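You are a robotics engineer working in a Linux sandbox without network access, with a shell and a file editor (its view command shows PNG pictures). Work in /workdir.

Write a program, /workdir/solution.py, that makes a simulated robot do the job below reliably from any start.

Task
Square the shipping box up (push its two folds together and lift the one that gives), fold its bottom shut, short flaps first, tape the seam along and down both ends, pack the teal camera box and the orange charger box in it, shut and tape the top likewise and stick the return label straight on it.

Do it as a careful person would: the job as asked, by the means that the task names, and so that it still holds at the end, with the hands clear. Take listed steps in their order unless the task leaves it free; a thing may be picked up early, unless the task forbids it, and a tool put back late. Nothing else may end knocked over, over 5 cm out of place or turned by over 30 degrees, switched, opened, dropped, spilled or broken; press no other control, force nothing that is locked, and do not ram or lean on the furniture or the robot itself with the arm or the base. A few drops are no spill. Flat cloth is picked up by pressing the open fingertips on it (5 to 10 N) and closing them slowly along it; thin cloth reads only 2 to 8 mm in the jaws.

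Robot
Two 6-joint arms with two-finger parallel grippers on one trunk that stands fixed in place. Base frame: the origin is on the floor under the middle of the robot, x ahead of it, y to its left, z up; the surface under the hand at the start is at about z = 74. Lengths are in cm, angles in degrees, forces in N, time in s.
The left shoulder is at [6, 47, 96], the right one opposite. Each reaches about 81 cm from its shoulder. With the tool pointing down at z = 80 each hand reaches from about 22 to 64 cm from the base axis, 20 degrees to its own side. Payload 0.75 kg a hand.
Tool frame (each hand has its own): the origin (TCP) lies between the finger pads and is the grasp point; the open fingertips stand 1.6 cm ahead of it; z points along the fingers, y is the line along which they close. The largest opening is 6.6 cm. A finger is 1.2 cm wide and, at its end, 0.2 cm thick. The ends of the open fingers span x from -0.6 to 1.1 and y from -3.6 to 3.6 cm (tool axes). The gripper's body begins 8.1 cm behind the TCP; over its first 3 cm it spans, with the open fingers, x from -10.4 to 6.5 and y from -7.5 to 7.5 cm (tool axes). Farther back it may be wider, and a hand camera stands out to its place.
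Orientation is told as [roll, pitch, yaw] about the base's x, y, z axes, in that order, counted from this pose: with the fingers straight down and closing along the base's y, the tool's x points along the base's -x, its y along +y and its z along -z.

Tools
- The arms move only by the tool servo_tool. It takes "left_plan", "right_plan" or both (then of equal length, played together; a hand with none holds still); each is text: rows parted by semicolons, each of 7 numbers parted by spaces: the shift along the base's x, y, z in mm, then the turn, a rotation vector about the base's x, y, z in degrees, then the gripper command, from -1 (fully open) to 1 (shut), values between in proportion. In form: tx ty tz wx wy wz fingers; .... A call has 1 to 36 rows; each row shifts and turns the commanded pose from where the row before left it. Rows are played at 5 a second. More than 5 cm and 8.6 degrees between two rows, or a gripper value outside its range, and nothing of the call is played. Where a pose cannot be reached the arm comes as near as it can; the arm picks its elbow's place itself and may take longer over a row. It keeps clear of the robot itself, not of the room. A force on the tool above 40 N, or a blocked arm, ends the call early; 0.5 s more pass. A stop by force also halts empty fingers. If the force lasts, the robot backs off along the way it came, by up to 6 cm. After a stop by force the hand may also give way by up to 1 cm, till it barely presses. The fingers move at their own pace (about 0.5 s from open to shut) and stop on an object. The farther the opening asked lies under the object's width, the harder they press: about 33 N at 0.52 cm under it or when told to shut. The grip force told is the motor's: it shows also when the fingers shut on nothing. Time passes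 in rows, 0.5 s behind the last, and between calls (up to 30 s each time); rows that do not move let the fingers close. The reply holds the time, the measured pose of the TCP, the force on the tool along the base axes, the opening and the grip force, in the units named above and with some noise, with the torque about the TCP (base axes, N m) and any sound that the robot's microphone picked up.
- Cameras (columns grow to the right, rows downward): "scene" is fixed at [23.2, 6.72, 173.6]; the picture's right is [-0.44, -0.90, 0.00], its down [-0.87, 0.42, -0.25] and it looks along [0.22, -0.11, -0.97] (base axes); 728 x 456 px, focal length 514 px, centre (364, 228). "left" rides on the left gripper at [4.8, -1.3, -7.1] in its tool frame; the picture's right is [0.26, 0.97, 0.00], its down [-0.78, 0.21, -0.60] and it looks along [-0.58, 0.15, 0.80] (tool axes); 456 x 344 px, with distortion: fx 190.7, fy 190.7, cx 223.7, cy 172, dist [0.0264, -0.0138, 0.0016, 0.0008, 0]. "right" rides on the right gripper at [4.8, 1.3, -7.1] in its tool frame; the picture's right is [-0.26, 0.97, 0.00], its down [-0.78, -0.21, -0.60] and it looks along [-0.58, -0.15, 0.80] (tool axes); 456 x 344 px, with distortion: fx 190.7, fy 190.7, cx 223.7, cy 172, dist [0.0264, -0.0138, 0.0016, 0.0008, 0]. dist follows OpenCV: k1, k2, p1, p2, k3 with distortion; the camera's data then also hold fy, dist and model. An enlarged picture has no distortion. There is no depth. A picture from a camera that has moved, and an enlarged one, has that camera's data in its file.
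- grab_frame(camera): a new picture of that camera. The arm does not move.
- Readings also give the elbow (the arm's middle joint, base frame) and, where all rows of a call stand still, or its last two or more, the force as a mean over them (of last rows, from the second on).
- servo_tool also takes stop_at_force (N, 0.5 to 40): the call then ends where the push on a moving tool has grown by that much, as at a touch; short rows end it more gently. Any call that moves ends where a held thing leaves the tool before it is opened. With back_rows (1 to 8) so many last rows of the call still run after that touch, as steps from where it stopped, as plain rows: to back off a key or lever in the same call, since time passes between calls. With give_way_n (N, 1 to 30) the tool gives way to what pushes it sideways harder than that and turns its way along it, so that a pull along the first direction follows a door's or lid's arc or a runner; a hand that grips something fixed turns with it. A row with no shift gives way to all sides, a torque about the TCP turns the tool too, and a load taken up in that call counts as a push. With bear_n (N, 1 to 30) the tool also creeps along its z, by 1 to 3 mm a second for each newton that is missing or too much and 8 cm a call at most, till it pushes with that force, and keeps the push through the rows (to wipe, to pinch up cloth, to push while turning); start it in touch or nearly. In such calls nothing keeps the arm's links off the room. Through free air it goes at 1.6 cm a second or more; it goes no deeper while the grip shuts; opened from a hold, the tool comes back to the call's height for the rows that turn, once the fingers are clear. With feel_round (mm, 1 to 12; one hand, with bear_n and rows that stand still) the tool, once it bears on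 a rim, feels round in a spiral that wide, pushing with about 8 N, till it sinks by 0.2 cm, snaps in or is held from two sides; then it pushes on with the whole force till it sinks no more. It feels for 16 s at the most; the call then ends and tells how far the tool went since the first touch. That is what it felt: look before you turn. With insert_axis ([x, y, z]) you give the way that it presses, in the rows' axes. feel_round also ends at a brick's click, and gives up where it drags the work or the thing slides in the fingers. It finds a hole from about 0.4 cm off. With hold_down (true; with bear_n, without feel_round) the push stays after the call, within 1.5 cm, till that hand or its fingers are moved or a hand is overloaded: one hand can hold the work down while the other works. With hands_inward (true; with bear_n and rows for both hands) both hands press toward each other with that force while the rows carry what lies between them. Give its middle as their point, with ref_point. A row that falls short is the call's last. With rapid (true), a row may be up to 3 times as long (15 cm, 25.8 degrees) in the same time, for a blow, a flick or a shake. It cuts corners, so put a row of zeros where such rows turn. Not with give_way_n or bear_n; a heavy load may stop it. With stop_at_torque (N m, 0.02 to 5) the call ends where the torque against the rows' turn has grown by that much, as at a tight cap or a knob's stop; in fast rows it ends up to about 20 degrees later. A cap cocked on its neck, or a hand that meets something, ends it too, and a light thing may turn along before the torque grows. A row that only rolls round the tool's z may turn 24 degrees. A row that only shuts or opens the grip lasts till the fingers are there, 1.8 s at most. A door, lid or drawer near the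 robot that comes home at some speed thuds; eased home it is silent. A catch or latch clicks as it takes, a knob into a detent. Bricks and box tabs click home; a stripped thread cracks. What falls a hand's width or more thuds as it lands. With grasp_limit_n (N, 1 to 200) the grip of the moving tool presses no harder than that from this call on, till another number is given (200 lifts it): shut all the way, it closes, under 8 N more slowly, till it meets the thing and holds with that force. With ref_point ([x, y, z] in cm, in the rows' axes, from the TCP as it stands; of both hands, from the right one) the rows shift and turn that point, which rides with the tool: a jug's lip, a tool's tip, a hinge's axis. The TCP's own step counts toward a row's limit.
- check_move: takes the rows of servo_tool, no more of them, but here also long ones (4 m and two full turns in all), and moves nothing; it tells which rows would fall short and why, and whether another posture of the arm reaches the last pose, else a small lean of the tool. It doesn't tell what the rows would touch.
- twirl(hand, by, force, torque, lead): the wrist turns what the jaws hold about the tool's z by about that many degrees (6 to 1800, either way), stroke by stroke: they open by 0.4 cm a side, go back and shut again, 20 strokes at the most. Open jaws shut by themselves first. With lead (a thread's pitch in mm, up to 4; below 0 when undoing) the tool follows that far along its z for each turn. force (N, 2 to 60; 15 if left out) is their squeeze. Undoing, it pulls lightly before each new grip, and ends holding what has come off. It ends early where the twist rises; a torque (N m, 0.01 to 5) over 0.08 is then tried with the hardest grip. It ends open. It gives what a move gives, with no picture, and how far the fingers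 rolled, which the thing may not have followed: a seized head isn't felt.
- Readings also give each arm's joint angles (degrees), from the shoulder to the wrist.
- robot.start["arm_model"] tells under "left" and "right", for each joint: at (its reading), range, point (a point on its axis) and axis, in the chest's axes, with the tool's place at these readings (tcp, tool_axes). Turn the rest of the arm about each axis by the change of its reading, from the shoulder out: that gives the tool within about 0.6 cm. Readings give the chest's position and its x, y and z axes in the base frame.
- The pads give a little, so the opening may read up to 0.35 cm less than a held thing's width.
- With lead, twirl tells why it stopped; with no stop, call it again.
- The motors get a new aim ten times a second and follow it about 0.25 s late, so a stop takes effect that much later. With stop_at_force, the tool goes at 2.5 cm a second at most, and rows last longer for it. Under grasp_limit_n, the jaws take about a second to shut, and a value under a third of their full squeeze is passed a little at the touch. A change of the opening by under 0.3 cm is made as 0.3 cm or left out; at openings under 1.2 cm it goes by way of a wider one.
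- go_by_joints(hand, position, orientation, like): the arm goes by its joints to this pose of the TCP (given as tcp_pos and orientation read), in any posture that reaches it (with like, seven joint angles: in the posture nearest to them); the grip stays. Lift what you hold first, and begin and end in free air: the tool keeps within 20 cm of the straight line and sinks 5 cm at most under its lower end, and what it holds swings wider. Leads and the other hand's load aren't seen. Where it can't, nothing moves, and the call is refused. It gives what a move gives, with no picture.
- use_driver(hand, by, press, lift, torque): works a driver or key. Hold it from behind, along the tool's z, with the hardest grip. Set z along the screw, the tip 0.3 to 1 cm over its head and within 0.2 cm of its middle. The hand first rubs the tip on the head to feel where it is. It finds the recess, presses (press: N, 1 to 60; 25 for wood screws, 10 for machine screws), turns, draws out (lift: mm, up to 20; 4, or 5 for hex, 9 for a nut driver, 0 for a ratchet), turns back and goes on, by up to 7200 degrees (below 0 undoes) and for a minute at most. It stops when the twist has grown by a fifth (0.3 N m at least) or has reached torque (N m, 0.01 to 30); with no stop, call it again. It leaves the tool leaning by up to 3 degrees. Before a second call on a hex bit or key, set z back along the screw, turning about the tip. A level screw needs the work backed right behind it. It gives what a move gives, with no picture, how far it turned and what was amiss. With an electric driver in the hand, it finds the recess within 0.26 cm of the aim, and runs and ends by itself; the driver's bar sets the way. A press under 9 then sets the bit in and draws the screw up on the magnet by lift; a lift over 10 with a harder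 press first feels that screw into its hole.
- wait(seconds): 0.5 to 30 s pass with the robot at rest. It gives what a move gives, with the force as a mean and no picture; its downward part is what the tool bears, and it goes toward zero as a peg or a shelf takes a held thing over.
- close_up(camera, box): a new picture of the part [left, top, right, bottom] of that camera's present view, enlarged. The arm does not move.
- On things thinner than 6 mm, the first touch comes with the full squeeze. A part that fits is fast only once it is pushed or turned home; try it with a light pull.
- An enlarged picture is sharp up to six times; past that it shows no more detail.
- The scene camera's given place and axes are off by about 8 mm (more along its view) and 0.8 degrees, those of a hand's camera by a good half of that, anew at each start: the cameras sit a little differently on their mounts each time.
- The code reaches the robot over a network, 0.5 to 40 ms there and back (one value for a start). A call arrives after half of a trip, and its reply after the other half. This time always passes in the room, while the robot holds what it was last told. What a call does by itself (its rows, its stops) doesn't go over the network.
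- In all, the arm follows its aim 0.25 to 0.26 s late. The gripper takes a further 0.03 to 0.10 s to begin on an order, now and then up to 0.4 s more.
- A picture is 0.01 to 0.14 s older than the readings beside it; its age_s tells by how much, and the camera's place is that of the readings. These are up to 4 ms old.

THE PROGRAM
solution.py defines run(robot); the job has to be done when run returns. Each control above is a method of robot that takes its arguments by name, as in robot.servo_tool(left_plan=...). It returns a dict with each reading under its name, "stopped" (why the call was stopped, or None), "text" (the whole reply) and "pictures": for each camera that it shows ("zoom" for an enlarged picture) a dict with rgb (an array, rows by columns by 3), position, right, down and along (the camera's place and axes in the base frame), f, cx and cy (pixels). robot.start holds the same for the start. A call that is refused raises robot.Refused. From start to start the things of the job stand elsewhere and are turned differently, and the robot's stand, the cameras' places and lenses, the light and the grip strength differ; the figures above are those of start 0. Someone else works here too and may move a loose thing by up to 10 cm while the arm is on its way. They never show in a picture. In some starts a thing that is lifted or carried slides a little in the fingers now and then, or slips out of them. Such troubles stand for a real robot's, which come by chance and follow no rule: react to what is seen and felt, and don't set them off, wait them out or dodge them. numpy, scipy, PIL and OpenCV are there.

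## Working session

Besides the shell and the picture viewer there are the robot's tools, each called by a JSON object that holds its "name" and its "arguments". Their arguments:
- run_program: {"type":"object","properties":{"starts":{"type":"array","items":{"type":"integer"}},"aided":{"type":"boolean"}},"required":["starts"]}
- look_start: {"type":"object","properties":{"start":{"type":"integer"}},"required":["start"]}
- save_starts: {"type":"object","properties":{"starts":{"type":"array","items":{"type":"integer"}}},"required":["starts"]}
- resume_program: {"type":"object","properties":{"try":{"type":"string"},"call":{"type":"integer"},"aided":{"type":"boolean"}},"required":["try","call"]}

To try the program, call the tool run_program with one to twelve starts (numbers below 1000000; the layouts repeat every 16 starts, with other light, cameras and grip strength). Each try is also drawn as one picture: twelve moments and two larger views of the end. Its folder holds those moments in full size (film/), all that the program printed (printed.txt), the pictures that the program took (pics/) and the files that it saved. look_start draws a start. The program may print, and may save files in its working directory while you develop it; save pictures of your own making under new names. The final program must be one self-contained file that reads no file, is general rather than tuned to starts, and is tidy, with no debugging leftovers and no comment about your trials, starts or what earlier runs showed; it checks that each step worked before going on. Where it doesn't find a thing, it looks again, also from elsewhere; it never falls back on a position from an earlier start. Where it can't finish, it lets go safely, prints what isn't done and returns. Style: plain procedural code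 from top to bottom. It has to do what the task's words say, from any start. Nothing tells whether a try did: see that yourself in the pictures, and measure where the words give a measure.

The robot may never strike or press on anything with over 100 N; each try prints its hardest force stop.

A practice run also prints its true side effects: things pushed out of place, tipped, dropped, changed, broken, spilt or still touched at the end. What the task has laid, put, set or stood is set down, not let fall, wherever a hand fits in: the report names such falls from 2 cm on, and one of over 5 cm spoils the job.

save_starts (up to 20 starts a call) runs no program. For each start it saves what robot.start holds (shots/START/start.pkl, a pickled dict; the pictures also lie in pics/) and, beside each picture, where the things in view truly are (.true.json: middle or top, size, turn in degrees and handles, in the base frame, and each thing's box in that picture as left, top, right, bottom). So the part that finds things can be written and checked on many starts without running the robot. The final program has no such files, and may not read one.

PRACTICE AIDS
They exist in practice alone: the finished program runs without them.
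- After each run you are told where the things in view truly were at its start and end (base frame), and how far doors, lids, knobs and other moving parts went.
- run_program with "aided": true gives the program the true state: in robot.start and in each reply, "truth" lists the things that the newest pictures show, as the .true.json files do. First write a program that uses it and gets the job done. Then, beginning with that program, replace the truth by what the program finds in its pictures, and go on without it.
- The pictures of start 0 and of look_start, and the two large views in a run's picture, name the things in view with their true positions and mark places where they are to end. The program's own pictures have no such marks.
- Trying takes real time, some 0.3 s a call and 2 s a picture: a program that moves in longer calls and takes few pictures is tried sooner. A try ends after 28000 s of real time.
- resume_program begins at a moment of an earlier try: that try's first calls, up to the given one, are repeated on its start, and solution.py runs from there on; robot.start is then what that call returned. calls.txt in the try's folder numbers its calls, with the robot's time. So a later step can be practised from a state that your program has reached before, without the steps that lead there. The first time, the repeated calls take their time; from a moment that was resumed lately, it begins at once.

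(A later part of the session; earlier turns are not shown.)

```bash
cd /workdir; ls runs/125_start210 runs/125_start210/film; ls runs/125_start210/pics | wc -l; cat dev/steps.py | sed -n 1,300p
```

```text
runs/125_start210:
calls.txt
film
film.png
pics
printed.txt
solution.py

runs/125_start210/film:
00_0s.png
01_32s.png
02_69s.png
03_107s.png
04_142s.png
05_186s.png
06_245s.png
07_305s.png
08_382s.png
09_474s.png
10_587s.png
11_709s.png
148
TAKE, GRASP = turn(Y, 97), turn(Y, 94)      # the tool's axes in those of the tape gun: as it lies, as it hangs
HOLD = np.array([.8, -1.7, -6.5])           # the TCP in the gun's axes
NOSE = GRASP.T @ ([0, -5, 14] - HOLD)       # the gun's roller in the tool's axes
CARD = (.1, .6)                             # what a pinched flap reads in the jaws


# ---------------------------------------------------------------- choosing poses

def lean(toward, degrees):
    """The way the fingers point when they lean by so much from straight down toward this level direction."""
    return toward * sin(degrees) - Z * cos(degrees)


def leeway(pos, axes, *things):
    """How far the open hand stays from these things."""
    points = pos + OUTLINE @ axes.T
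    return min(np.maximum(apart(points, name), points[:, 2] - S['table'] - HEIGHTS[name]).min() for name in things)


def merit(hand, way, enough=5):
    """How well a hand gets through these poses, by the slack of its joints and by how far it stays from the feeder and the gun."""
    return min(posture(hand, way)[1], enough) + 5 * min(2.5, *(leeway(*place[:2], LABEL, GUN) for place in way))


def either_roll(hand, tips, z, **side):
    """Of the two ways to roll the tool about z, the one that suits these fingertip places better."""
    axes = tool(z, **side)
    return max((axes, axes @ np.diag([-1, -1, 1])),
               key=lambda a: min(posture(hand, [(at_tip(t, a), a) for t in tips])[1], 15) - 20 * a[2, 0])


def rectangle(length, width, z):
    """Points all over a level rectangle."""
    return [(i * length / 4, j * width / 4, z) for i in range(-2, 3) for j in range(-2, 3)]


def way_of_box(to, yaw):
    """A function for the standing box's place and own x axis at each part of its way there, bowed to pass the label's feeder."""
    c, u, _ = frame()
    spin, away = wrap(yaw - bearing(u)), unit((c + to) / 2 - S['at'][LABEL][0])

    def at(part, bow):
        return c + (to - c) * part + 4 * part * (1 - part) * bow * away, turn(Z, spin * part) @ u

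    def room(bow):
        return min(apart(place + np.array(rectangle(22.4, 16.4, 0)) @ [along, np.cross(along, Z), Z], LABEL).min()
                   for place, along in (at(part, bow) for part in np.linspace(0, 1, 9)))
    bow = max(range(7), key=lambda bow: min(room(bow), 2) - .05 * bow)
    return lambda part: at(part, bow)


# ---------------------------------------------------------------- squaring the box

def drag_flat(to, yaw):
    """Press on the flat box with both hands and slide it to its place; the left hand stays on it.

    Where that hand doesn't reach the middle of the upper wall, it makes do with a nearer spot; tells whether it did reach."""
    c, u, v = frame()
    spin = turn(Z, wrap(yaw - bearing(u)))

    def pressing(hand, spot, toward, slant):
        axes = either_roll(hand, [c + spot, to + spin @ spot], lean(toward, slant), y=np.cross(toward, Z))
        return [(at_tip(place + m @ spot + up * Z, m @ axes), m @ axes)
                for place, m, up in ((c, np.eye(3), 10), (c, np.eye(3), 1.2), (to, spin, 1.2))]
    inward = unit((to - S['shoulder']['left']) * [1, 1, 0])
    choices = [pressing('left', spot, toward, 40)
               for spot, toward in ((-u, -u), (-u, inward), (7 * u - 2 * v, inward), (9 * u - 9 * v, inward))]
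    ways = dict(left=max(choices, key=lambda way: min(posture('left', way)[1], 5)), right=pressing('right', 2 * v - 20 * u, u, 15))
    ready(**ways)
    still_there(BOX)
    move(**{hand: [(way[1][0] + 4 * Z, None, OPEN), (way[1][0] + 1.2 * Z,)] for hand, way in ways.items()}, step=2)
    heights = {hand: touch(hand)[2] for hand in HANDS}
    ends = {hand: np.append(way[2][0][:2], heights[hand]) for hand, way in ways.items()}
    move(**{hand: [(None, None, None, -8 * Z), (ends[hand], way[2][1])] for hand, way in ways.items()}, step=1.2, twist=3)
    for _ in range(3):
        lags = {hand: (ends[hand] - pose(hand)[0]) * [1, 1, 0] for hand in HANDS}
        if max(map(np.linalg.norm, lags.values())) > .5:
            move(**{hand: [(S['goal'][hand][0] + .8 * lags[hand],)] for hand in HANDS}, step=.5)
    move(**{hand: [((S['goal'][hand][0] + ends[hand]) / 2,)] for hand in HANDS})
    S['at'][BOX] = to, yaw
    go('right', push=FREE)
    move(right=[(S['goal']['right'][0] + 10 * Z,)], left=[(None, None, None, -20 * Z)])
    return ways['left'] is choices[0]


def bend_back_flap():
    """Wedge a finger under the upper long flap on the robot's side and bend it back till it stands up by itself."""
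    c, u, v = frame()
    edge, hinge = c - 16 * u - 13.1 * v, c - 16 * u - 5.1 * v + .9 * Z

    def wedging(point, slant):
        axes = tool(lean(v, slant), x=-u)
        return at_tip(point, axes) + 3.3 * axes[:, 1] * np.sign(axes[2, 1]), axes
    slant = max(range(50, 21, -4),
                key=lambda slant: min(posture('right', [wedging(edge - 1.2 * v + up * Z, slant) for up in (6, -.4)])[1], 3))
    at, axes = lambda point: wedging(point, slant)[0], wedging(edge, slant)[1]
    ready(right=[(at(edge - 8 * u + 15 * Z), axes), (at(edge), axes), (at(edge + 12 * v + 6 * Z), axes)])
    move(right=[(at(edge - 1.2 * v + 6 * Z), None, OPEN), (at(edge - 1.2 * v + 1.2 * Z),)], step=2)
    down = touch('right')
    off = Z * (down - at(edge))[2]
    go('right', down + .8 * Z)
    for ahead in (0, .6, 1.2, 1.8, 2.3):
        creep('right', down + .42 * Z + ahead * v, Z)
    move(right=[(down + .9 * Z + 2.3 * v,), (down + Z + 3.7 * v,)], step=.3)
    arc = lambda a: at(hinge + 6 * (Z * sin(a) - v * cos(a))) + off
    move(right=[(arc(a),) for a in range(10, 161, 10)], step=1.1)
    call('wait', seconds=3)
    move(right=[(arc(a),) for a in (140, 120, 100, 80)] + [(arc(60) - 3 * v,), (arc(60) - 3 * v + 6 * Z,)], step=2)
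    move(left=[(None, None, None, FREE), (S['goal']['left'][0] + 10 * Z + 6 * u,)])
    S['box']['flaps'] = (0, 0, -88, 0)


def pinning(c, u, v):
    """The poses in which the right fingertips come down on the lower long flap of the flat box, leant back out of the upper flap's way."""
    pin = c - 8.8 * u - 8.3 * v
    ways = [[(at_tip(pin + off, axes), axes) for off in (13 * Z - 2.5 * v, 5 * Z - 2.2 * v, 1.6 * Z, .4 * Z)]
            for aside, slant in ((.3, 42), (.6, 42), (1, 46), (.6, 36), (1, 42))
            for axes in [tool(lean(unit(v + aside * u), slant), x=-u)]]
    return max(ways, key=lambda way: min(posture('right', way)[1], 4))[:3]


def crack_walls():
    """Pin the lower flap and lift the upper wall by its flap, so that the stiff new creases give."""
    c, u, v = frame()
    pin, hold = pinning(c, u, v), c - 7 * u - 5.4 * v + 6.8 * Z
    lifted = lambda a: hold + 16 * (u * (1 - cos(a)) + Z * sin(a))
    grasp = max(([(hold - 7 * axes[:, 2], axes), (hold, axes), (lifted(45), axes)]
                 for slant in (45, 52, 59) for axes in [either_roll('left', [hold], lean(-u, slant), y=v)]),
                key=lambda way: min(posture('left', way)[1], 4))
    axes = grasp[0][1]

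    def toward_flap(part, back):
        aslant = turn(np.cross(v, axes[:, 2]), part * np.clip(.5 * (90 + long_flaps()['left']), 0, 13)) @ axes
        return hold - (9.6 + back) * axes[:, 2] + 9.6 * aslant[:, 2], aslant
    ready(right=pin, left=grasp)
    still_there(BOX)
    move(right=[(None, None, SHUT), *pin[1:]], step=2)
    touch('right')
    go('right', push=-20 * Z)
    move(left=[(*toward_flap(1, 6), gap(6)), toward_flap(1, 0), toward_flap(.4, 0)], step=1.5, twist=4)
    pinch('left', *CARD, 'the flap')
    move(left=[(lifted(a), axes) for a in (0, 5, 10, 20, 30, 45)], step=1.2)
    pinch('left', *CARD, 'the flap')
    go('right', push=FREE)
    move(right=[(S['goal']['right'][0] + Z,), (S['goal']['right'][0] - 4 * v + 5 * Z,)], step=2)
    move(left=[(lifted(a),) for a in (30, 20, 12)], step=1.5)
    set_grip('left', OPEN)
    move(left=[(S['goal']['left'][0] - 9 * axes[:, 2],)], right=[(S['goal']['right'][0] + 6 * Z,)])
    S['box']['wall'] = 10


def on_fold(knee, u, a, side, forked):
    """The right hand's pose on the rising fold, with the walls at angle a: forked over it, or behind it with the fingers' edges."""
    along = u * cos(a) - Z * sin(a)
    corner = knee - 16 * along - .45 * (u * sin(a) + Z * cos(a))
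    if forked:
        tilt = 27 if a <= 90 else math.degrees(math.asin(.42 * sin(a)))
        axes = tool(lean(u, tilt), x=side * np.cross(u, Z))
        tip = corner + 2.5 * (axes[:, 2] if a < 90 - tilt else along) + 3.3 * (u * cos(tilt) + Z * sin(tilt))
    else:
        axes = tool(lean(u, np.interp(a, (10, 45, 90), (20, -2, -24))), x=side * u)
        tip = corner + 2.2 * axes[:, 2] - (.85 * side + .25) * axes[:, 0]
    return at_tip(tip + max(S['table'] + .4 - tip[2], 0) * Z, axes), axes


def push_folds():
    """Push the box's two folds together, so that the right one rises: up to square, or if it is half up, so far past that it stays."""
    c, u, v = frame()
    forked, first = S['box']['wall'] > 27, max(S['box']['wall'] - 4, 6)
    angles = [first] + [a for a in range(16, 107 if forked else 80, 9) if a > first]
    slid = lambda a: (0 if forked else -5) * u * (cos(first) - cos(a))
    shove = lambda a: min(a / 4, 6) * unit((22 + 16 * cos(a)) * u - 16 * sin(a) * Z)
    shoving = lambda a, side, off=0.: on_fold(c - 11 * u + .35 * Z + slid(a) + off, u, a, side, forked)

    def stopping(a, side, off=0.):
        axes = tool(lean(unit(.15 * v - u), np.interp(a, (50, 106), (28, 49))), x=side * v)
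        return at_tip(c + 11.2 * u + slid(a) + off, axes), axes
    rights = {side: [shoving(first, side, off) for off in (12 * Z - 3 * u, Z - 2 * u)]
              + [shoving(a, side) for a in (*angles, 131 if forked else 79)] for side in (-1, 1)}
    lefts = {side: [stopping(first, side, 16 * Z + 4 * u)] + [stopping(a, side) for a in angles] for side in (-1, 1)}
    right, left = (max(ways, key=lambda side: merit(hand, ways[side], 4)) for hand, ways in (('right', rights), ('left', lefts)))
    ready(right=rights[right], left=lefts[left])
    still_there(BOX)
    move(left=[(*stopping(first, left, 1.5 * u + 8 * Z), SHUT), stopping(first, left, 1.5 * u + 1.2 * Z)],
         right=[(*shoving(first, right, 5 * Z - 3 * u), OPEN if forked else gap(5)), shoving(first, right, 2 * Z - 2 * u)], step=2)
    low = ((touch('left') - stopping(first, left)[0])[2] + (0 if forked else .25)) * Z
    go('right', *shoving(first, right, float(forked) * Z - 2 * u))
    for k in range(0, len(angles), 3):
        move(right=[(*shoving(a, right), None, shove(a)) for a in angles[k:k + 3]],
             left=[(*stopping(a, left, low), None, -(shove(a) @ u) * u - forked * Z) for a in angles[k:k + 3]], step=1.)
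    S['at'][BOX], S['box']['wall'] = (c + slid(79), bearing(u)), 78 if forked else 38
    away = [(None, None, None, FREE), stopping(angles[-1], left, 3 * u + 7 * Z), stopping(70, left, 16 * u + 14 * Z)]
    if forked:
        go('right', push=2 * u - 8 * Z)
        move(left=away)
        move(right=[(*shoving(a, right), None, u - 6 * Z) for a in (115, 124, 131)], step=1.)
    call('wait', seconds=25 if forked else 5)
    move(right=[(*shoving(a, right), None, FREE) for a in (range(120, 60, -10) if forked else range(70, 19, -10))], step=1.5)
    move(right=[(S['goal']['right'][0] + 8 * Z - 4 * u,)], left=None if forked else away)


# ---------------------------------------------------------------- moving the open box

def stand_up(to, yaw):
    """Pinch the right short flap of the lying box and roll the box onto its far end."""
    c, u, v = frame()
    spin, wall = wrap(yaw - bearing(u)), S['box']['wall']
    hold, heel = c - 10.8 * u - 10.2 * v + 11 * (Z * sin(wall) - u * cos(wall)), c + 13.1 * v - 8 * u * cos(wall)

    def rolled(axes, a, up=0.):
        m = turn(Z, spin * a / 90) @ turn(u, a)
        return heel + (to - 8 * heading(yaw - 90) - heel) * a / 90 + up * Z + m @ (hold - heel), m @ axes

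    def way(axes):
        return [(hold - 7 * axes[:, 2] + 6 * Z - 8 * u, axes), (hold - 6 * axes[:, 2], axes),
                *[rolled(axes, a, 1.) for a in range(0, 91, 10)]]
    axes = max((turn(v, (90 - wall) * part) @ tool(lean(v, slant), x=-Z) for part in (1, .6, .2) for slant in (60, 56, 52, 48, 44)),
               key=lambda axes: min(posture('right', way(axes))[1], 6))
    ready(right=way(axes))
    still_there(BOX)
    move(right=[(hold - 6 * axes[:, 2], None, OPEN), (hold,)], step=2)
    pinch('right', *CARD, 'the short flap')
    move(right=way(axes)[2:], step=1.5, twist=4)
    S['at'][BOX], S['box']['rim'] = (to, yaw), ON_FLAPS
    move(right=[rolled(axes, 90, -.2)], step=.4)
    set_grip('right', gap(4))
    pos, axes = S['goal']['right']
    go('right', pos + 6 * Z, leaning('right', pos + 6 * Z + TIP * axes[:, 2], axes))


def carry(to, yaw):
    """Pinch the right short flap of the empty, open box and stand the box elsewhere."""
    c, u, v = frame()
    box_at, hold = way_of_box(to, yaw), -11.2 * u - 2 * v + (S['box']['rim'] + 4.5) * Z

    def carried(axes, part, up=0.):
        place, along = box_at(part)
        m = turn(Z, bearing(along) - bearing(u))
        return place + m @ hold + up * Z, m @ axes
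    axes = max((tool(lean(v, 22), y=side * u) for side in (1, -1)),
               key=lambda axes: posture('right', [carried(axes, part) for part in (0, .3, .6, 1)])[1])
    way = [carried(axes, part, 1.2) for part in np.linspace(0, 1, 7)]
    ready(right=[(c + hold - 8 * axes[:, 2], axes), *way])
    still_there(BOX)
    move(right=[(None, None, OPEN), carried(axes, 0)], step=2)
    pinch('right', *CARD, 'the short flap')
    move(right=way, step=1.2, twist=4)
    S['at'][BOX] = to, yaw
    move(right=[carried(axes, 1, -.2)], step=.4)
    set_grip('right', gap(4))
    shift('right', -8 * S['goal']['right'][1][:, 2])


def turn_over(to, yaw):
    """Hold the box between both hands by its long walls and roll it half round, its open end swinging toward the robot."""
    c, u, v = frame()
    corners = np.array([side * 11.2 * u + z * Z for side in (1, -1) for z in (-11.5, 6.8)])

    def holding(hand, part, a, out, up):
        across, tilt = heading(bearing(v) + wrap(yaw - bearing(u)) * part), np.interp(a, (0, 180), (13, -13))
        axes = turn(across, a + 20) @ tool(-SIDE[hand] * across * cos(tilt) - Z * sin(tilt), x=Z)
        return at_tip(c + (to - c) * part + (up - (corners @ turn(v, a)[2]).min()) * Z + SIDE[hand] * (8.2 + out) * across, axes), axes

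    def both(places, squeeze=0., **options):
        move(**{hand: [(*holding(hand, *place), OPEN, -squeeze * SIDE[hand] * frame()[2]) for place in places]
                for hand in HANDS}, **options)
    rolling = [(1, a, 0, .8) for a in range(0, 181, 10)]
    ready(**{hand: [holding(hand, *place) for place in ((0, 0, 2, 8), (0, 0, 0, 0), *rolling)] for hand in HANDS})
    still_there(BOX)
    both([(0, 0, 2, 4), (0, 0, .8, 0)], step=2)
    both([(0, 0, 0, 0)], step=.4)
    both([(0, 0, 0, 0), (0, 0, 0, .8)], 10, step=.4)
    S['at'][BOX] = to, yaw
    for k in range(0, len(rolling), 5):
        both(rolling[k:k + 5], 10, step=1.2, twist=5)
    S['box'] = dict(rim=UPRIGHT, wall=90, flaps=FLAT, taped=False, passes=0)
    both([(1, 180, 0, -.7)], 10, step=.4)
    both([(1, 180, *off) for off in ((0, -.7), (1.5, 0), (2, 6), (7, 14))], step=1.2)


# ---------------------------------------------------------------- folding the flaps

def crease_short_flaps(to, yaw):
    """Pinch both short flaps, pull the box square in its place, and bend them in so far that they keep it square."""
    (c, u, _), rim, flaps = frame(), S['box']['rim'], S['box']['flaps']
    first, skew, spin = dict(zip(HANDS, flaps[1::2])), S['box']['wall'] - 90, wrap(yaw - bearing(u))

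    def holding(hand, part, a, back=0., up=0.):
        along = turn(Z, spin * part) @ u
        across = turn(Z, skew * (1 - part)) @ np.cross(along, Z)
        m = turn(across, SIDE[hand] * a)
        axes = tool(lean(-SIDE[hand] * across, 50 if hand == 'left' else 36), x=Z)
        hinge = c + (to - c) * part + SIDE[hand] * 11.2 * along + (2.7 + SIDE[hand] * .5) * across + (rim + up) * Z
        return hinge + m @ (6 * Z - back * axes[:, 2]), m @ axes
    ways = {hand: [holding(hand, 0, a, 7), holding(hand, 0, a)] + [holding(hand, *place, 0, up) for *place, up in
                                                                   ((0, a, .4), (1, a, .4), (1, a, 0), *((1, k, 0) for k in (10, 20, 32)))]
            for hand, a in first.items()}
    ready(**ways)
    still_there(BOX)
    move(**{hand: [(None, None, OPEN), way[1]] for hand, way in ways.items()}, step=2)
```

View /workdir/runs/125_start210/film.png

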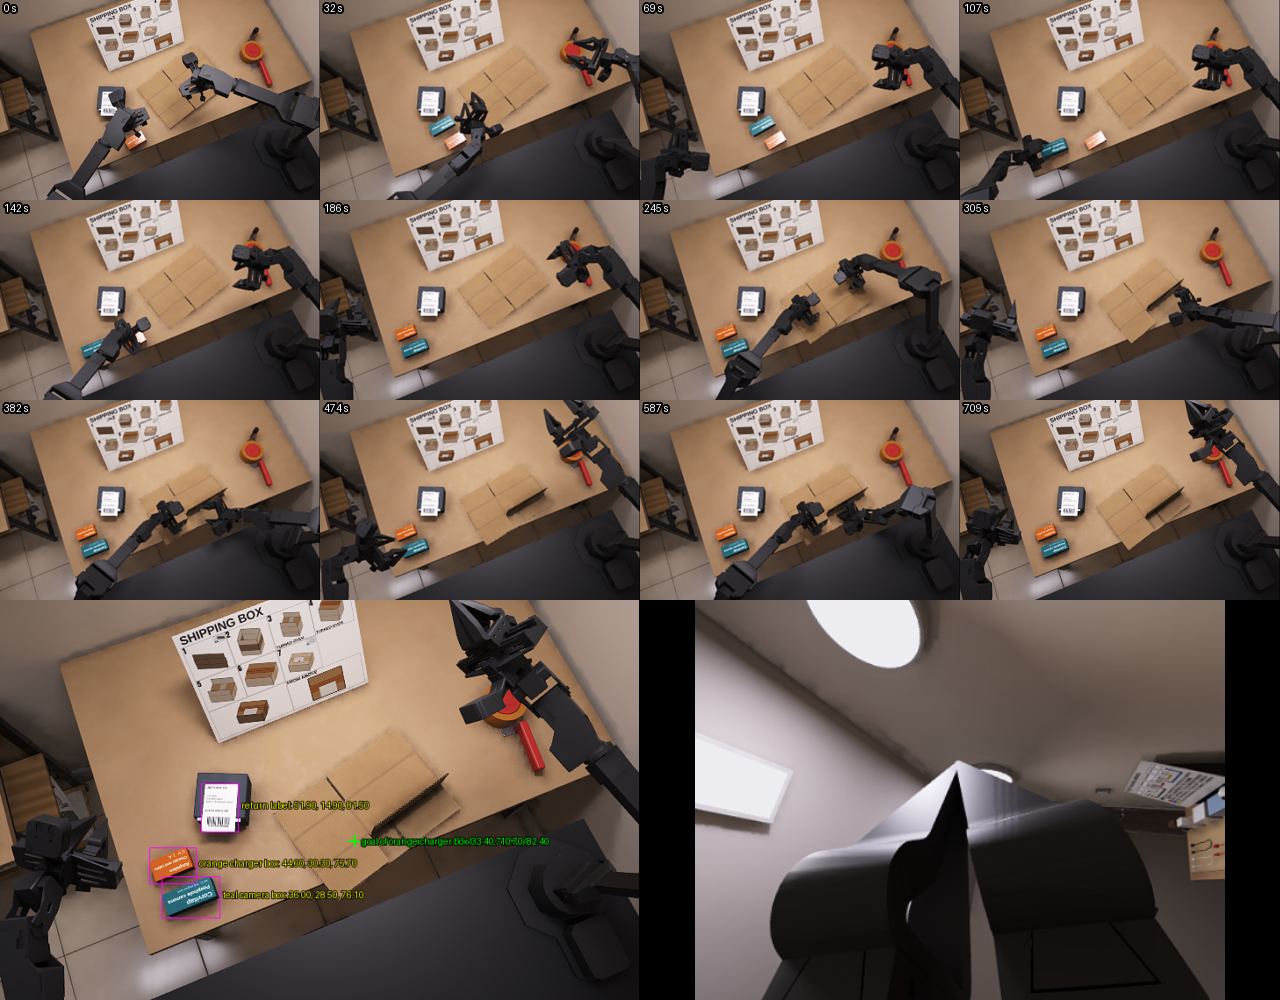

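```bash
cd /workdir && sed -n 195,300p runs/125_start210/calls.txt | cut -c1-100 | awk '{printf "%s | ", $0; if (NR%4==0) print ""}'; echo; cat dev/once.py; cat dev/dbg.py; cat build.py; cat t; cat e
```

```text
195 313.8 s servo_tool | 196 314.8 s wait | 197 314.9 s close_up | 198 314.9 s close_up | 
199 315.0 s close_up | 200 322.5 s servo_tool | 201 326.6 s servo_tool | 202 330.6 s servo_tool | 
203 331.6 s wait | 204 331.7 s close_up | 205 334.2 s servo_tool | 206 334.9 s servo_tool | 
207 335.7 s servo_tool | 208 336.4 s servo_tool | 209 337.2 s servo_tool | 210 337.9 s servo_tool | 
211 338.7 s servo_tool | 212 339.4 s servo_tool | 213 340.1 s servo_tool | 214 340.9 s servo_tool | 
215 341.6 s servo_tool | 216 342.4 s servo_tool | 217 343.1 s servo_tool | 218 343.9 s servo_tool | 
219 344.6 s servo_tool | 220 345.4 s servo_tool | 221 346.1 s servo_tool | 222 347.9 s servo_tool | 
223 349.0 s servo_tool | 224 350.0 s servo_tool | 225 350.9 s servo_tool | 226 351.7 s servo_tool | 
227 352.6 s servo_tool | 228 353.8 s servo_tool | 229 357.5 s servo_tool | 230 361.1 s servo_tool | 
231 363.4 s servo_tool | 232 364.3 s servo_tool | 233 365.4 s wait | 234 365.4 s close_up | 
235 365.4 s close_up | 236 365.5 s close_up | 237 372.9 s servo_tool | 238 374.6 s go_by_joints | 
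239 377.3 s servo_tool | 240 381.5 s servo_tool | 241 382.5 s wait | 242 382.6 s close_up | 
243 385.9 s servo_tool | 244 386.7 s servo_tool | 245 387.4 s servo_tool | 246 388.2 s servo_tool | 
247 388.9 s servo_tool | 248 389.7 s servo_tool | 249 390.4 s servo_tool | 250 392.0 s servo_tool | 
251 393.7 s servo_tool | 252 395.7 s servo_tool | 253 399.6 s servo_tool | 254 403.4 s servo_tool | 
255 407.2 s servo_tool | 256 409.4 s servo_tool | 257 410.1 s servo_tool | 258 412.0 s go_by_joints | 
259 415.3 s servo_tool | 260 416.4 s wait | 261 416.4 s close_up | 262 416.5 s close_up | 
263 416.5 s close_up | 264 424.3 s servo_tool | 265 426.8 s servo_tool | 266 430.9 s servo_tool | 
267 431.9 s wait | 268 432.0 s close_up | 269 434.5 s servo_tool | 270 435.3 s servo_tool | 
271 436.0 s servo_tool | 272 436.8 s servo_tool | 273 437.5 s servo_tool | 274 438.3 s servo_tool | 
275 439.0 s servo_tool | 276 439.8 s servo_tool | 277 440.5 s servo_tool | 278 441.2 s servo_tool | 
279 442.0 s servo_tool | 280 442.7 s servo_tool | 281 443.5 s servo_tool | 282 444.2 s servo_tool | 
283 445.0 s servo_tool | 284 445.7 s servo_tool | 285 447.3 s servo_tool | 286 448.2 s servo_tool | 
287 449.3 s servo_tool | 288 450.2 s servo_tool | 289 451.0 s servo_tool | 290 452.1 s servo_tool | 
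291 453.3 s servo_tool | 292 457.0 s servo_tool | 293 460.6 s servo_tool | 294 463.0 s servo_tool | 
295 463.9 s servo_tool | 296 465.0 s wait | 297 465.0 s close_up | 298 465.0 s close_up | 
299 465.1 s close_up | 300 472.7 s servo_tool | 
def exp(robot):
    job(RESUME_AT or 'survey', retry=3)
# ---- development helpers
import json, pickle, os, builtins, time, sys, re, traceback
np.set_printoptions(precision=2, suppress=True, linewidth=200)
D = {'n': 0}
_m = re.search(r'start(\d+)', os.getcwd()); START = int(_m.group(1)) if _m else 0
def print(*a, **k):
    with open('log.txt', 'a') as f: builtins.print(*a, file=f, **k)
def f1(v, n=1): return ' '.join(f'{x:.{n}f}' for x in v)
def where():
    skip = ('call', 'move', 'go', 'shift', 'set_grip', 'g', '<lambda>', '<listcomp>', '<genexpr>', 'where', 'attempt', 'run', 'exp', 'job', '<module>', 'glide')
    fr = [f for f in traceback.extract_stack() if f.filename == where.__code__.co_filename and f.name not in skip]
    return '/'.join(f.name for f in fr[1:4] or fr) + (':%d' % fr[min(len(fr)-1, 1)].lineno if fr else '')
_call = call
def call(name, **kw):
    try: r = _call(name, **kw)
    except Amiss as e:
        D['n'] += 1; print(f"[{D['n']}] REFUSED", name, str(e)[:100], where()); raise
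    D['n'] += 1; D['heard'] = D.get('heard', '')+str(r.get('heard') or '')
    if 'truth' in r: D['truth'] = {t['name']: t for t in r['truth']}; D.setdefault('all', {}).update(D['truth'])
    if 'left_tcp_pos' in r:
        with open('data.jsonl', 'a') as f:
            f.write(json.dumps({'n': D['n'], 'name': name, 'by': where(), 'kw': {k: v for k, v in kw.items() if 'plan' not in k}, 'push': {h: np.array(S['push'][h]).tolist() for h in HANDS},
                                'pose': {h: pose(h)[0].tolist() for h in HANDS},
                                'goal': {h: [np.array(S['goal'][h][0]).tolist(), S['goal'][h][1].tolist()] for h in HANDS}, 'r': {k: v for k, v in r.items() if k not in ('pictures',)}})+'\n')
        for l in r['text'].split('\n'):
            if l and not l.startswith(('left_', 'right_', 'left joints', 'right joints', 'chest', 'clock', 'stops so', 'heard: rip')): print(f"[{D['n']}] >>", l[:150], '@', where())
    if name == 'grab_frame': cv2.imwrite(f"p{D['n']:04d}_{kw['camera'][0]}.png", r['pictures'][kw['camera']]['rgb'][..., ::-1])
    return r
_look = look
def look(camera, point, radius):
    shot = _look(camera, point, radius)
    if shot:
        nm = f"p{D['n']:04d}_z{camera[0]}"; cv2.imwrite(nm+'.png', shot['rgb'][..., ::-1]); D['shots'] = D.get('shots', [])[-5:]+[nm]
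        pickle.dump(({k: v for k, v in shot.items() if k != 'rgb'}, dict(truth=D.get('truth'), all=D.get('all'), tag=where(), point=point, S={k: S.get(k) for k in ('shoulder', 'offset', 'at', 'box', 'size', 'table', 'found', 'foot')})), open(nm+'.pkl', 'wb'))
        shot['name'] = nm
    return shot
def true_box():
    T = D.get('truth') or {}; s = ''
    if BOX in T:
        t = T[BOX]; s += f"c={f1(t['centre'])} yaw={t['yaw']:.0f} tilt={t['tilt']}"
    ab = {'left': 'L', 'right': 'R', 'front': 'F', 'back': 'K', 'wall': 'w', 'top': 't', 'bottom': 'b', 'flap': ''}
    return s+' '+' '.join(sorted((''.join(ab[w] for w in n.split()[2:])[::-1]+f"={t['now']:.0f}") for n, t in T.items() if 'now' in t and abs(t['now']) >= .5))
def true_of(name):
    if name == BOX: return true_box()
    t = (D.get('truth') or {}).get({GUN: 'red tape gun'}.get(name, name))
    return t and f"{f1(t['centre'])} yaw={t['yaw']} tilt={t['tilt']}"
_locate = locate
def locate(*a, **k):
    r = D['located'] = _locate(*a, **k); return r
_find = find
def find(name, shots, *a, **k):
    ok = _find(name, shots, *a, **k); c, yaw, clear, seen = D['located']
    if ok: c, yaw = S['at'][name]; clear, seen = (x[0] for x in match(shots, shape_of(name), c, yaw, 2)[:2])
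    b = S['box']
    print(f"[{D['n']}] {'saw' if ok else 'MISS'} {name.split()[0]} {''.join(s['camera'][0] for s in shots)} {f1(c[:2])} {yaw:.0f} q={clear:.2f}/{seen:.2f}", f"w{b['wall']:.0f} f{f1(b['flaps'], 0)}" if name == BOX else '', '| T', true_of(name))
    return ok
_still = still_there
def still_there(name, *cameras):
    c = S['at'][name][0]; D['located'] = None
    try: _still(name, *cameras)
    finally:
        if D['located']:
            h, _, clear, seen = D['located']
            if clear < ENOUGH[name]+.03 or np.linalg.norm(h-c) > .5: print(f"[{D['n']}] still {name.split()[0]} d={f1((h-c)[:2])} q={clear:.2f}/{seen:.2f}")
def show(hands=HANDS, tag=''):
    r = S['now']
    for h in ([hands] if isinstance(hands, str) else hands):
        p, R = pose(h); c, Rc = S['goal'][h]
        print(f"[{D['n']}]{tag} {h[0].upper()} p={f1(p)} e={f1(p-c)} eR={f1(turn_between(Rc, R), 0)} F={f1(r[h+'_contact_force'], 0)} w={r[h+'_width']}")
def snap(cam='scene'): return call('grab_frame', camera=cam)['pictures'][cam]
def tr(tag=''): print(f"[{D['n']}] T{tag}", true_box())
def mark(tag='end', quiet=False):
    pickle.dump(({k: v for k, v in S.items() if k not in ('robot', 'cameras', 'now')} | {'now': {k: v for k, v in S['now'].items() if k not in ('pictures', 'truth')}}, D), open(f'state_{tag}.pkl', 'wb'))
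    if not quiet: print('MARK', tag, D['n'], 't=%.0f' % S['now']['clock'])
def marked(name):
    f = globals()[name]
    def g(*a, **k):
        D['count'] = D.get('count', {}); D['count'][name] = D['count'].get(name, 0)+1
        mark(f"{name}{D['count'][name]}", True); return f(*a, **k)
    globals()[name] = g
for _n in ('drag_flat bend_back_flap crack_walls push_folds stand_up carry crease_short_flaps fold_short_flaps shut_bottom shut_top push_long_flap hold_seam take_gun tape_seam return_gun '
           'turn_over spread_long_flaps pack set_aside take_label stick_label tape').split(): marked(_n)
_tape_seam = tape_seam
def tape_seam(aside):
    D['heard'] = ''; ok = _tape_seam(aside); print(f"[{D['n']}] tape", ok, D['heard'].replace('rip', 'r').replace('snap', 'S').replace(', ', ''), 'grip %.0f' % S['now']['right_grasp_force']); return ok
_room = room_for
def room_for(*a, **k):
    r = _room(*a, **k); print('  room', f1(r[0][:2]), round(r[1])); return r
def init(robot):
    if RESUME:
        s, d = pickle.load(open(RESUME, 'rb')); S.update(s); D.update(d); S['robot'] = robot; S['cameras'] = pickle.load(open(D['cameras'], 'rb')); S['box'] = {'taped': False, 'passes': 0, **S['box']} if 'box' in S else None
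    else:
        begin(robot); D['cameras'] = os.path.abspath('cameras.pkl'); pickle.dump(S['cameras'], open('cameras.pkl', 'wb')); D['truth'] = {t['name']: t for t in robot.start.get('truth', [])}
def job(first='survey', last='put_label', retry=4):
    names = [s.__name__ for s, _ in JOB]
    for step, _ in JOB[names.index(first):names.index(last)+1]:
        mark(step.__name__)
        if not retry: step()
        elif not attempt(step, retry): print('GAVE UP', step.__name__); break
        if step is survey: print('table %.2f near %.1f left %.1f foot %.1f' % (S['table'], S['near'], S['far left'], S['foot'](-10)))
    mark('end'); attempt(let_go)
def run(robot):
    t = time.time()
    try: init(robot); exp(robot)
    except Exception:
        print('\n'.join(l.strip()[:150] for l in traceback.format_exc().split('\n')[-11:] if l.strip() and '^' not in l and '~' not in l)); mark('crash')
    print('real', round(time.time()-t))
    _call('close_up', camera='scene', box=[0, 0, 24, 15])
def shown(name):
    f = globals()[name]
    def g(*a, **k):
        r = f(*a, **k); print(f"[{D['n']}] {name}", r, D.get('located') and 'q=%.2f' % D['located'][2]); return r
    globals()[name] = g
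shown('span_inside'); shown('label_waits'); shown('label_on_box')
#!/usr/bin/env python3
"""build.py exp.py [try tag]  -> solution.py = libs + dbg + exp ; prints try and call for resume_program"""
import sys,re,pickle,glob,os
exp=open(sys.argv[1]).read(); res='None'
if len(sys.argv)>2:
    d=sorted(glob.glob(f'runs/{sys.argv[2]}*'))[0]; f=os.path.abspath(f"{d}/state_{sys.argv[3] if len(sys.argv)>3 else 'end'}.pkl")
    print('RESUME',d.split('/')[1],'call',pickle.load(open(f,'rb'))[1]['n']); res=repr(f)
libs=re.search(r'#LIBS (.*)',exp); libs=libs.group(1).split() if libs else ['core','vision','fit','see','steps','job']
open('solution.py','w').write("\n\n".join(open(f'dev/{l}.py').read() for l in libs+['dbg'])+'\nRESUME='+res+'\nRESUME_AT='+repr(sys.argv[3] if len(sys.argv)>3 else None)+'\n'+exp)
compile(open('solution.py').read(),'solution.py','exec')
#!/usr/bin/env python3
"""t RUN from to : trace of calls"""
import sys,json,glob,numpy as np
d=sorted(glob.glob(f'/workdir/runs/{sys.argv[1].rstrip(chr(47))}*'))[0]; a,b=int(sys.argv[2]),int(sys.argv[3]); hands=sys.argv[4] if len(sys.argv)>4 else 'lr'
f=lambda v,n=1:' '.join(f'{x:.{n}f}' for x in v); last={}
for l in open(d+'/data.jsonl'):
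    j=json.loads(l)
    if a<=j['n']<=b:
        r=j['r']; s=f"{j['n']} {j['by'].split('/')[-1][-22:]}"
        for h in ('left','right'):
            if h[0] in hands and (j['goal'][h],j['push'][h],r[h+'_width'])!=last.get(h):
                s+=f" |{h[0].upper()} p={f(j['pose'][h])} e={f(np.array(j['pose'][h])-j['goal'][h][0])} F={f(r[h+'_contact_force'],0)} w={r[h+'_width']}"
            last[h]=(j['goal'][h],j['push'][h],r[h+'_width'])
        T={t['name']:t for t in r.get('truth',[])}; ab={'left':'L','right':'R','front':'F','back':'K','wall':'w','top':'t','bottom':'b','flap':''}
        t=T.get('shipping box'); x=(f"{f(t['centre'])} y{t['yaw']:.0f} t{t['tilt']} " if t else '')+' '.join(sorted(''.join(ab[w] for w in n.split()[2:])[::-1]+f"={t['now']:.0f}" for n,t in T.items() if 'now' in t and abs(t['now'])>=1.5 and 'back wall' not in n and 'right wall' not in n))
        if 'red tape gun' in T and 'g' in hands: t=T['red tape gun']; x+=f" G {f(t['centre'])} y{t['yaw']:.0f} t{t['tilt']}"
        print(s,r.get('heard') or '','||'+x if x!=last.get('x') else ''); last['x']=x
#!/bin/bash
# e RUN : troubles only
for d in /workdir/runs/$1*; do echo "== $(basename $d) $(grep -h '^MARK end\|^MARK crash' $d/log.txt)"; grep -hE "Trouble|>>|tape [01]|label_on|GAVE|MISS|still|REFUSED|Error" $d/log.txt $d/printed.txt | grep -vE "heard: snap(, rip)* @ tape|heard: (rip, )*snap(, rip)* @ tape|still tape d" | sed 's/(the readings.*@/@/; s/shipping //; s/; the commanded pose.*@/ @/; s/the force on the tool passed its limit/force/; s/ | T.*//' | grep -v "^Trouble: stopped" | cut -c1-130 | tr '\n' ';' ; echo; done
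```

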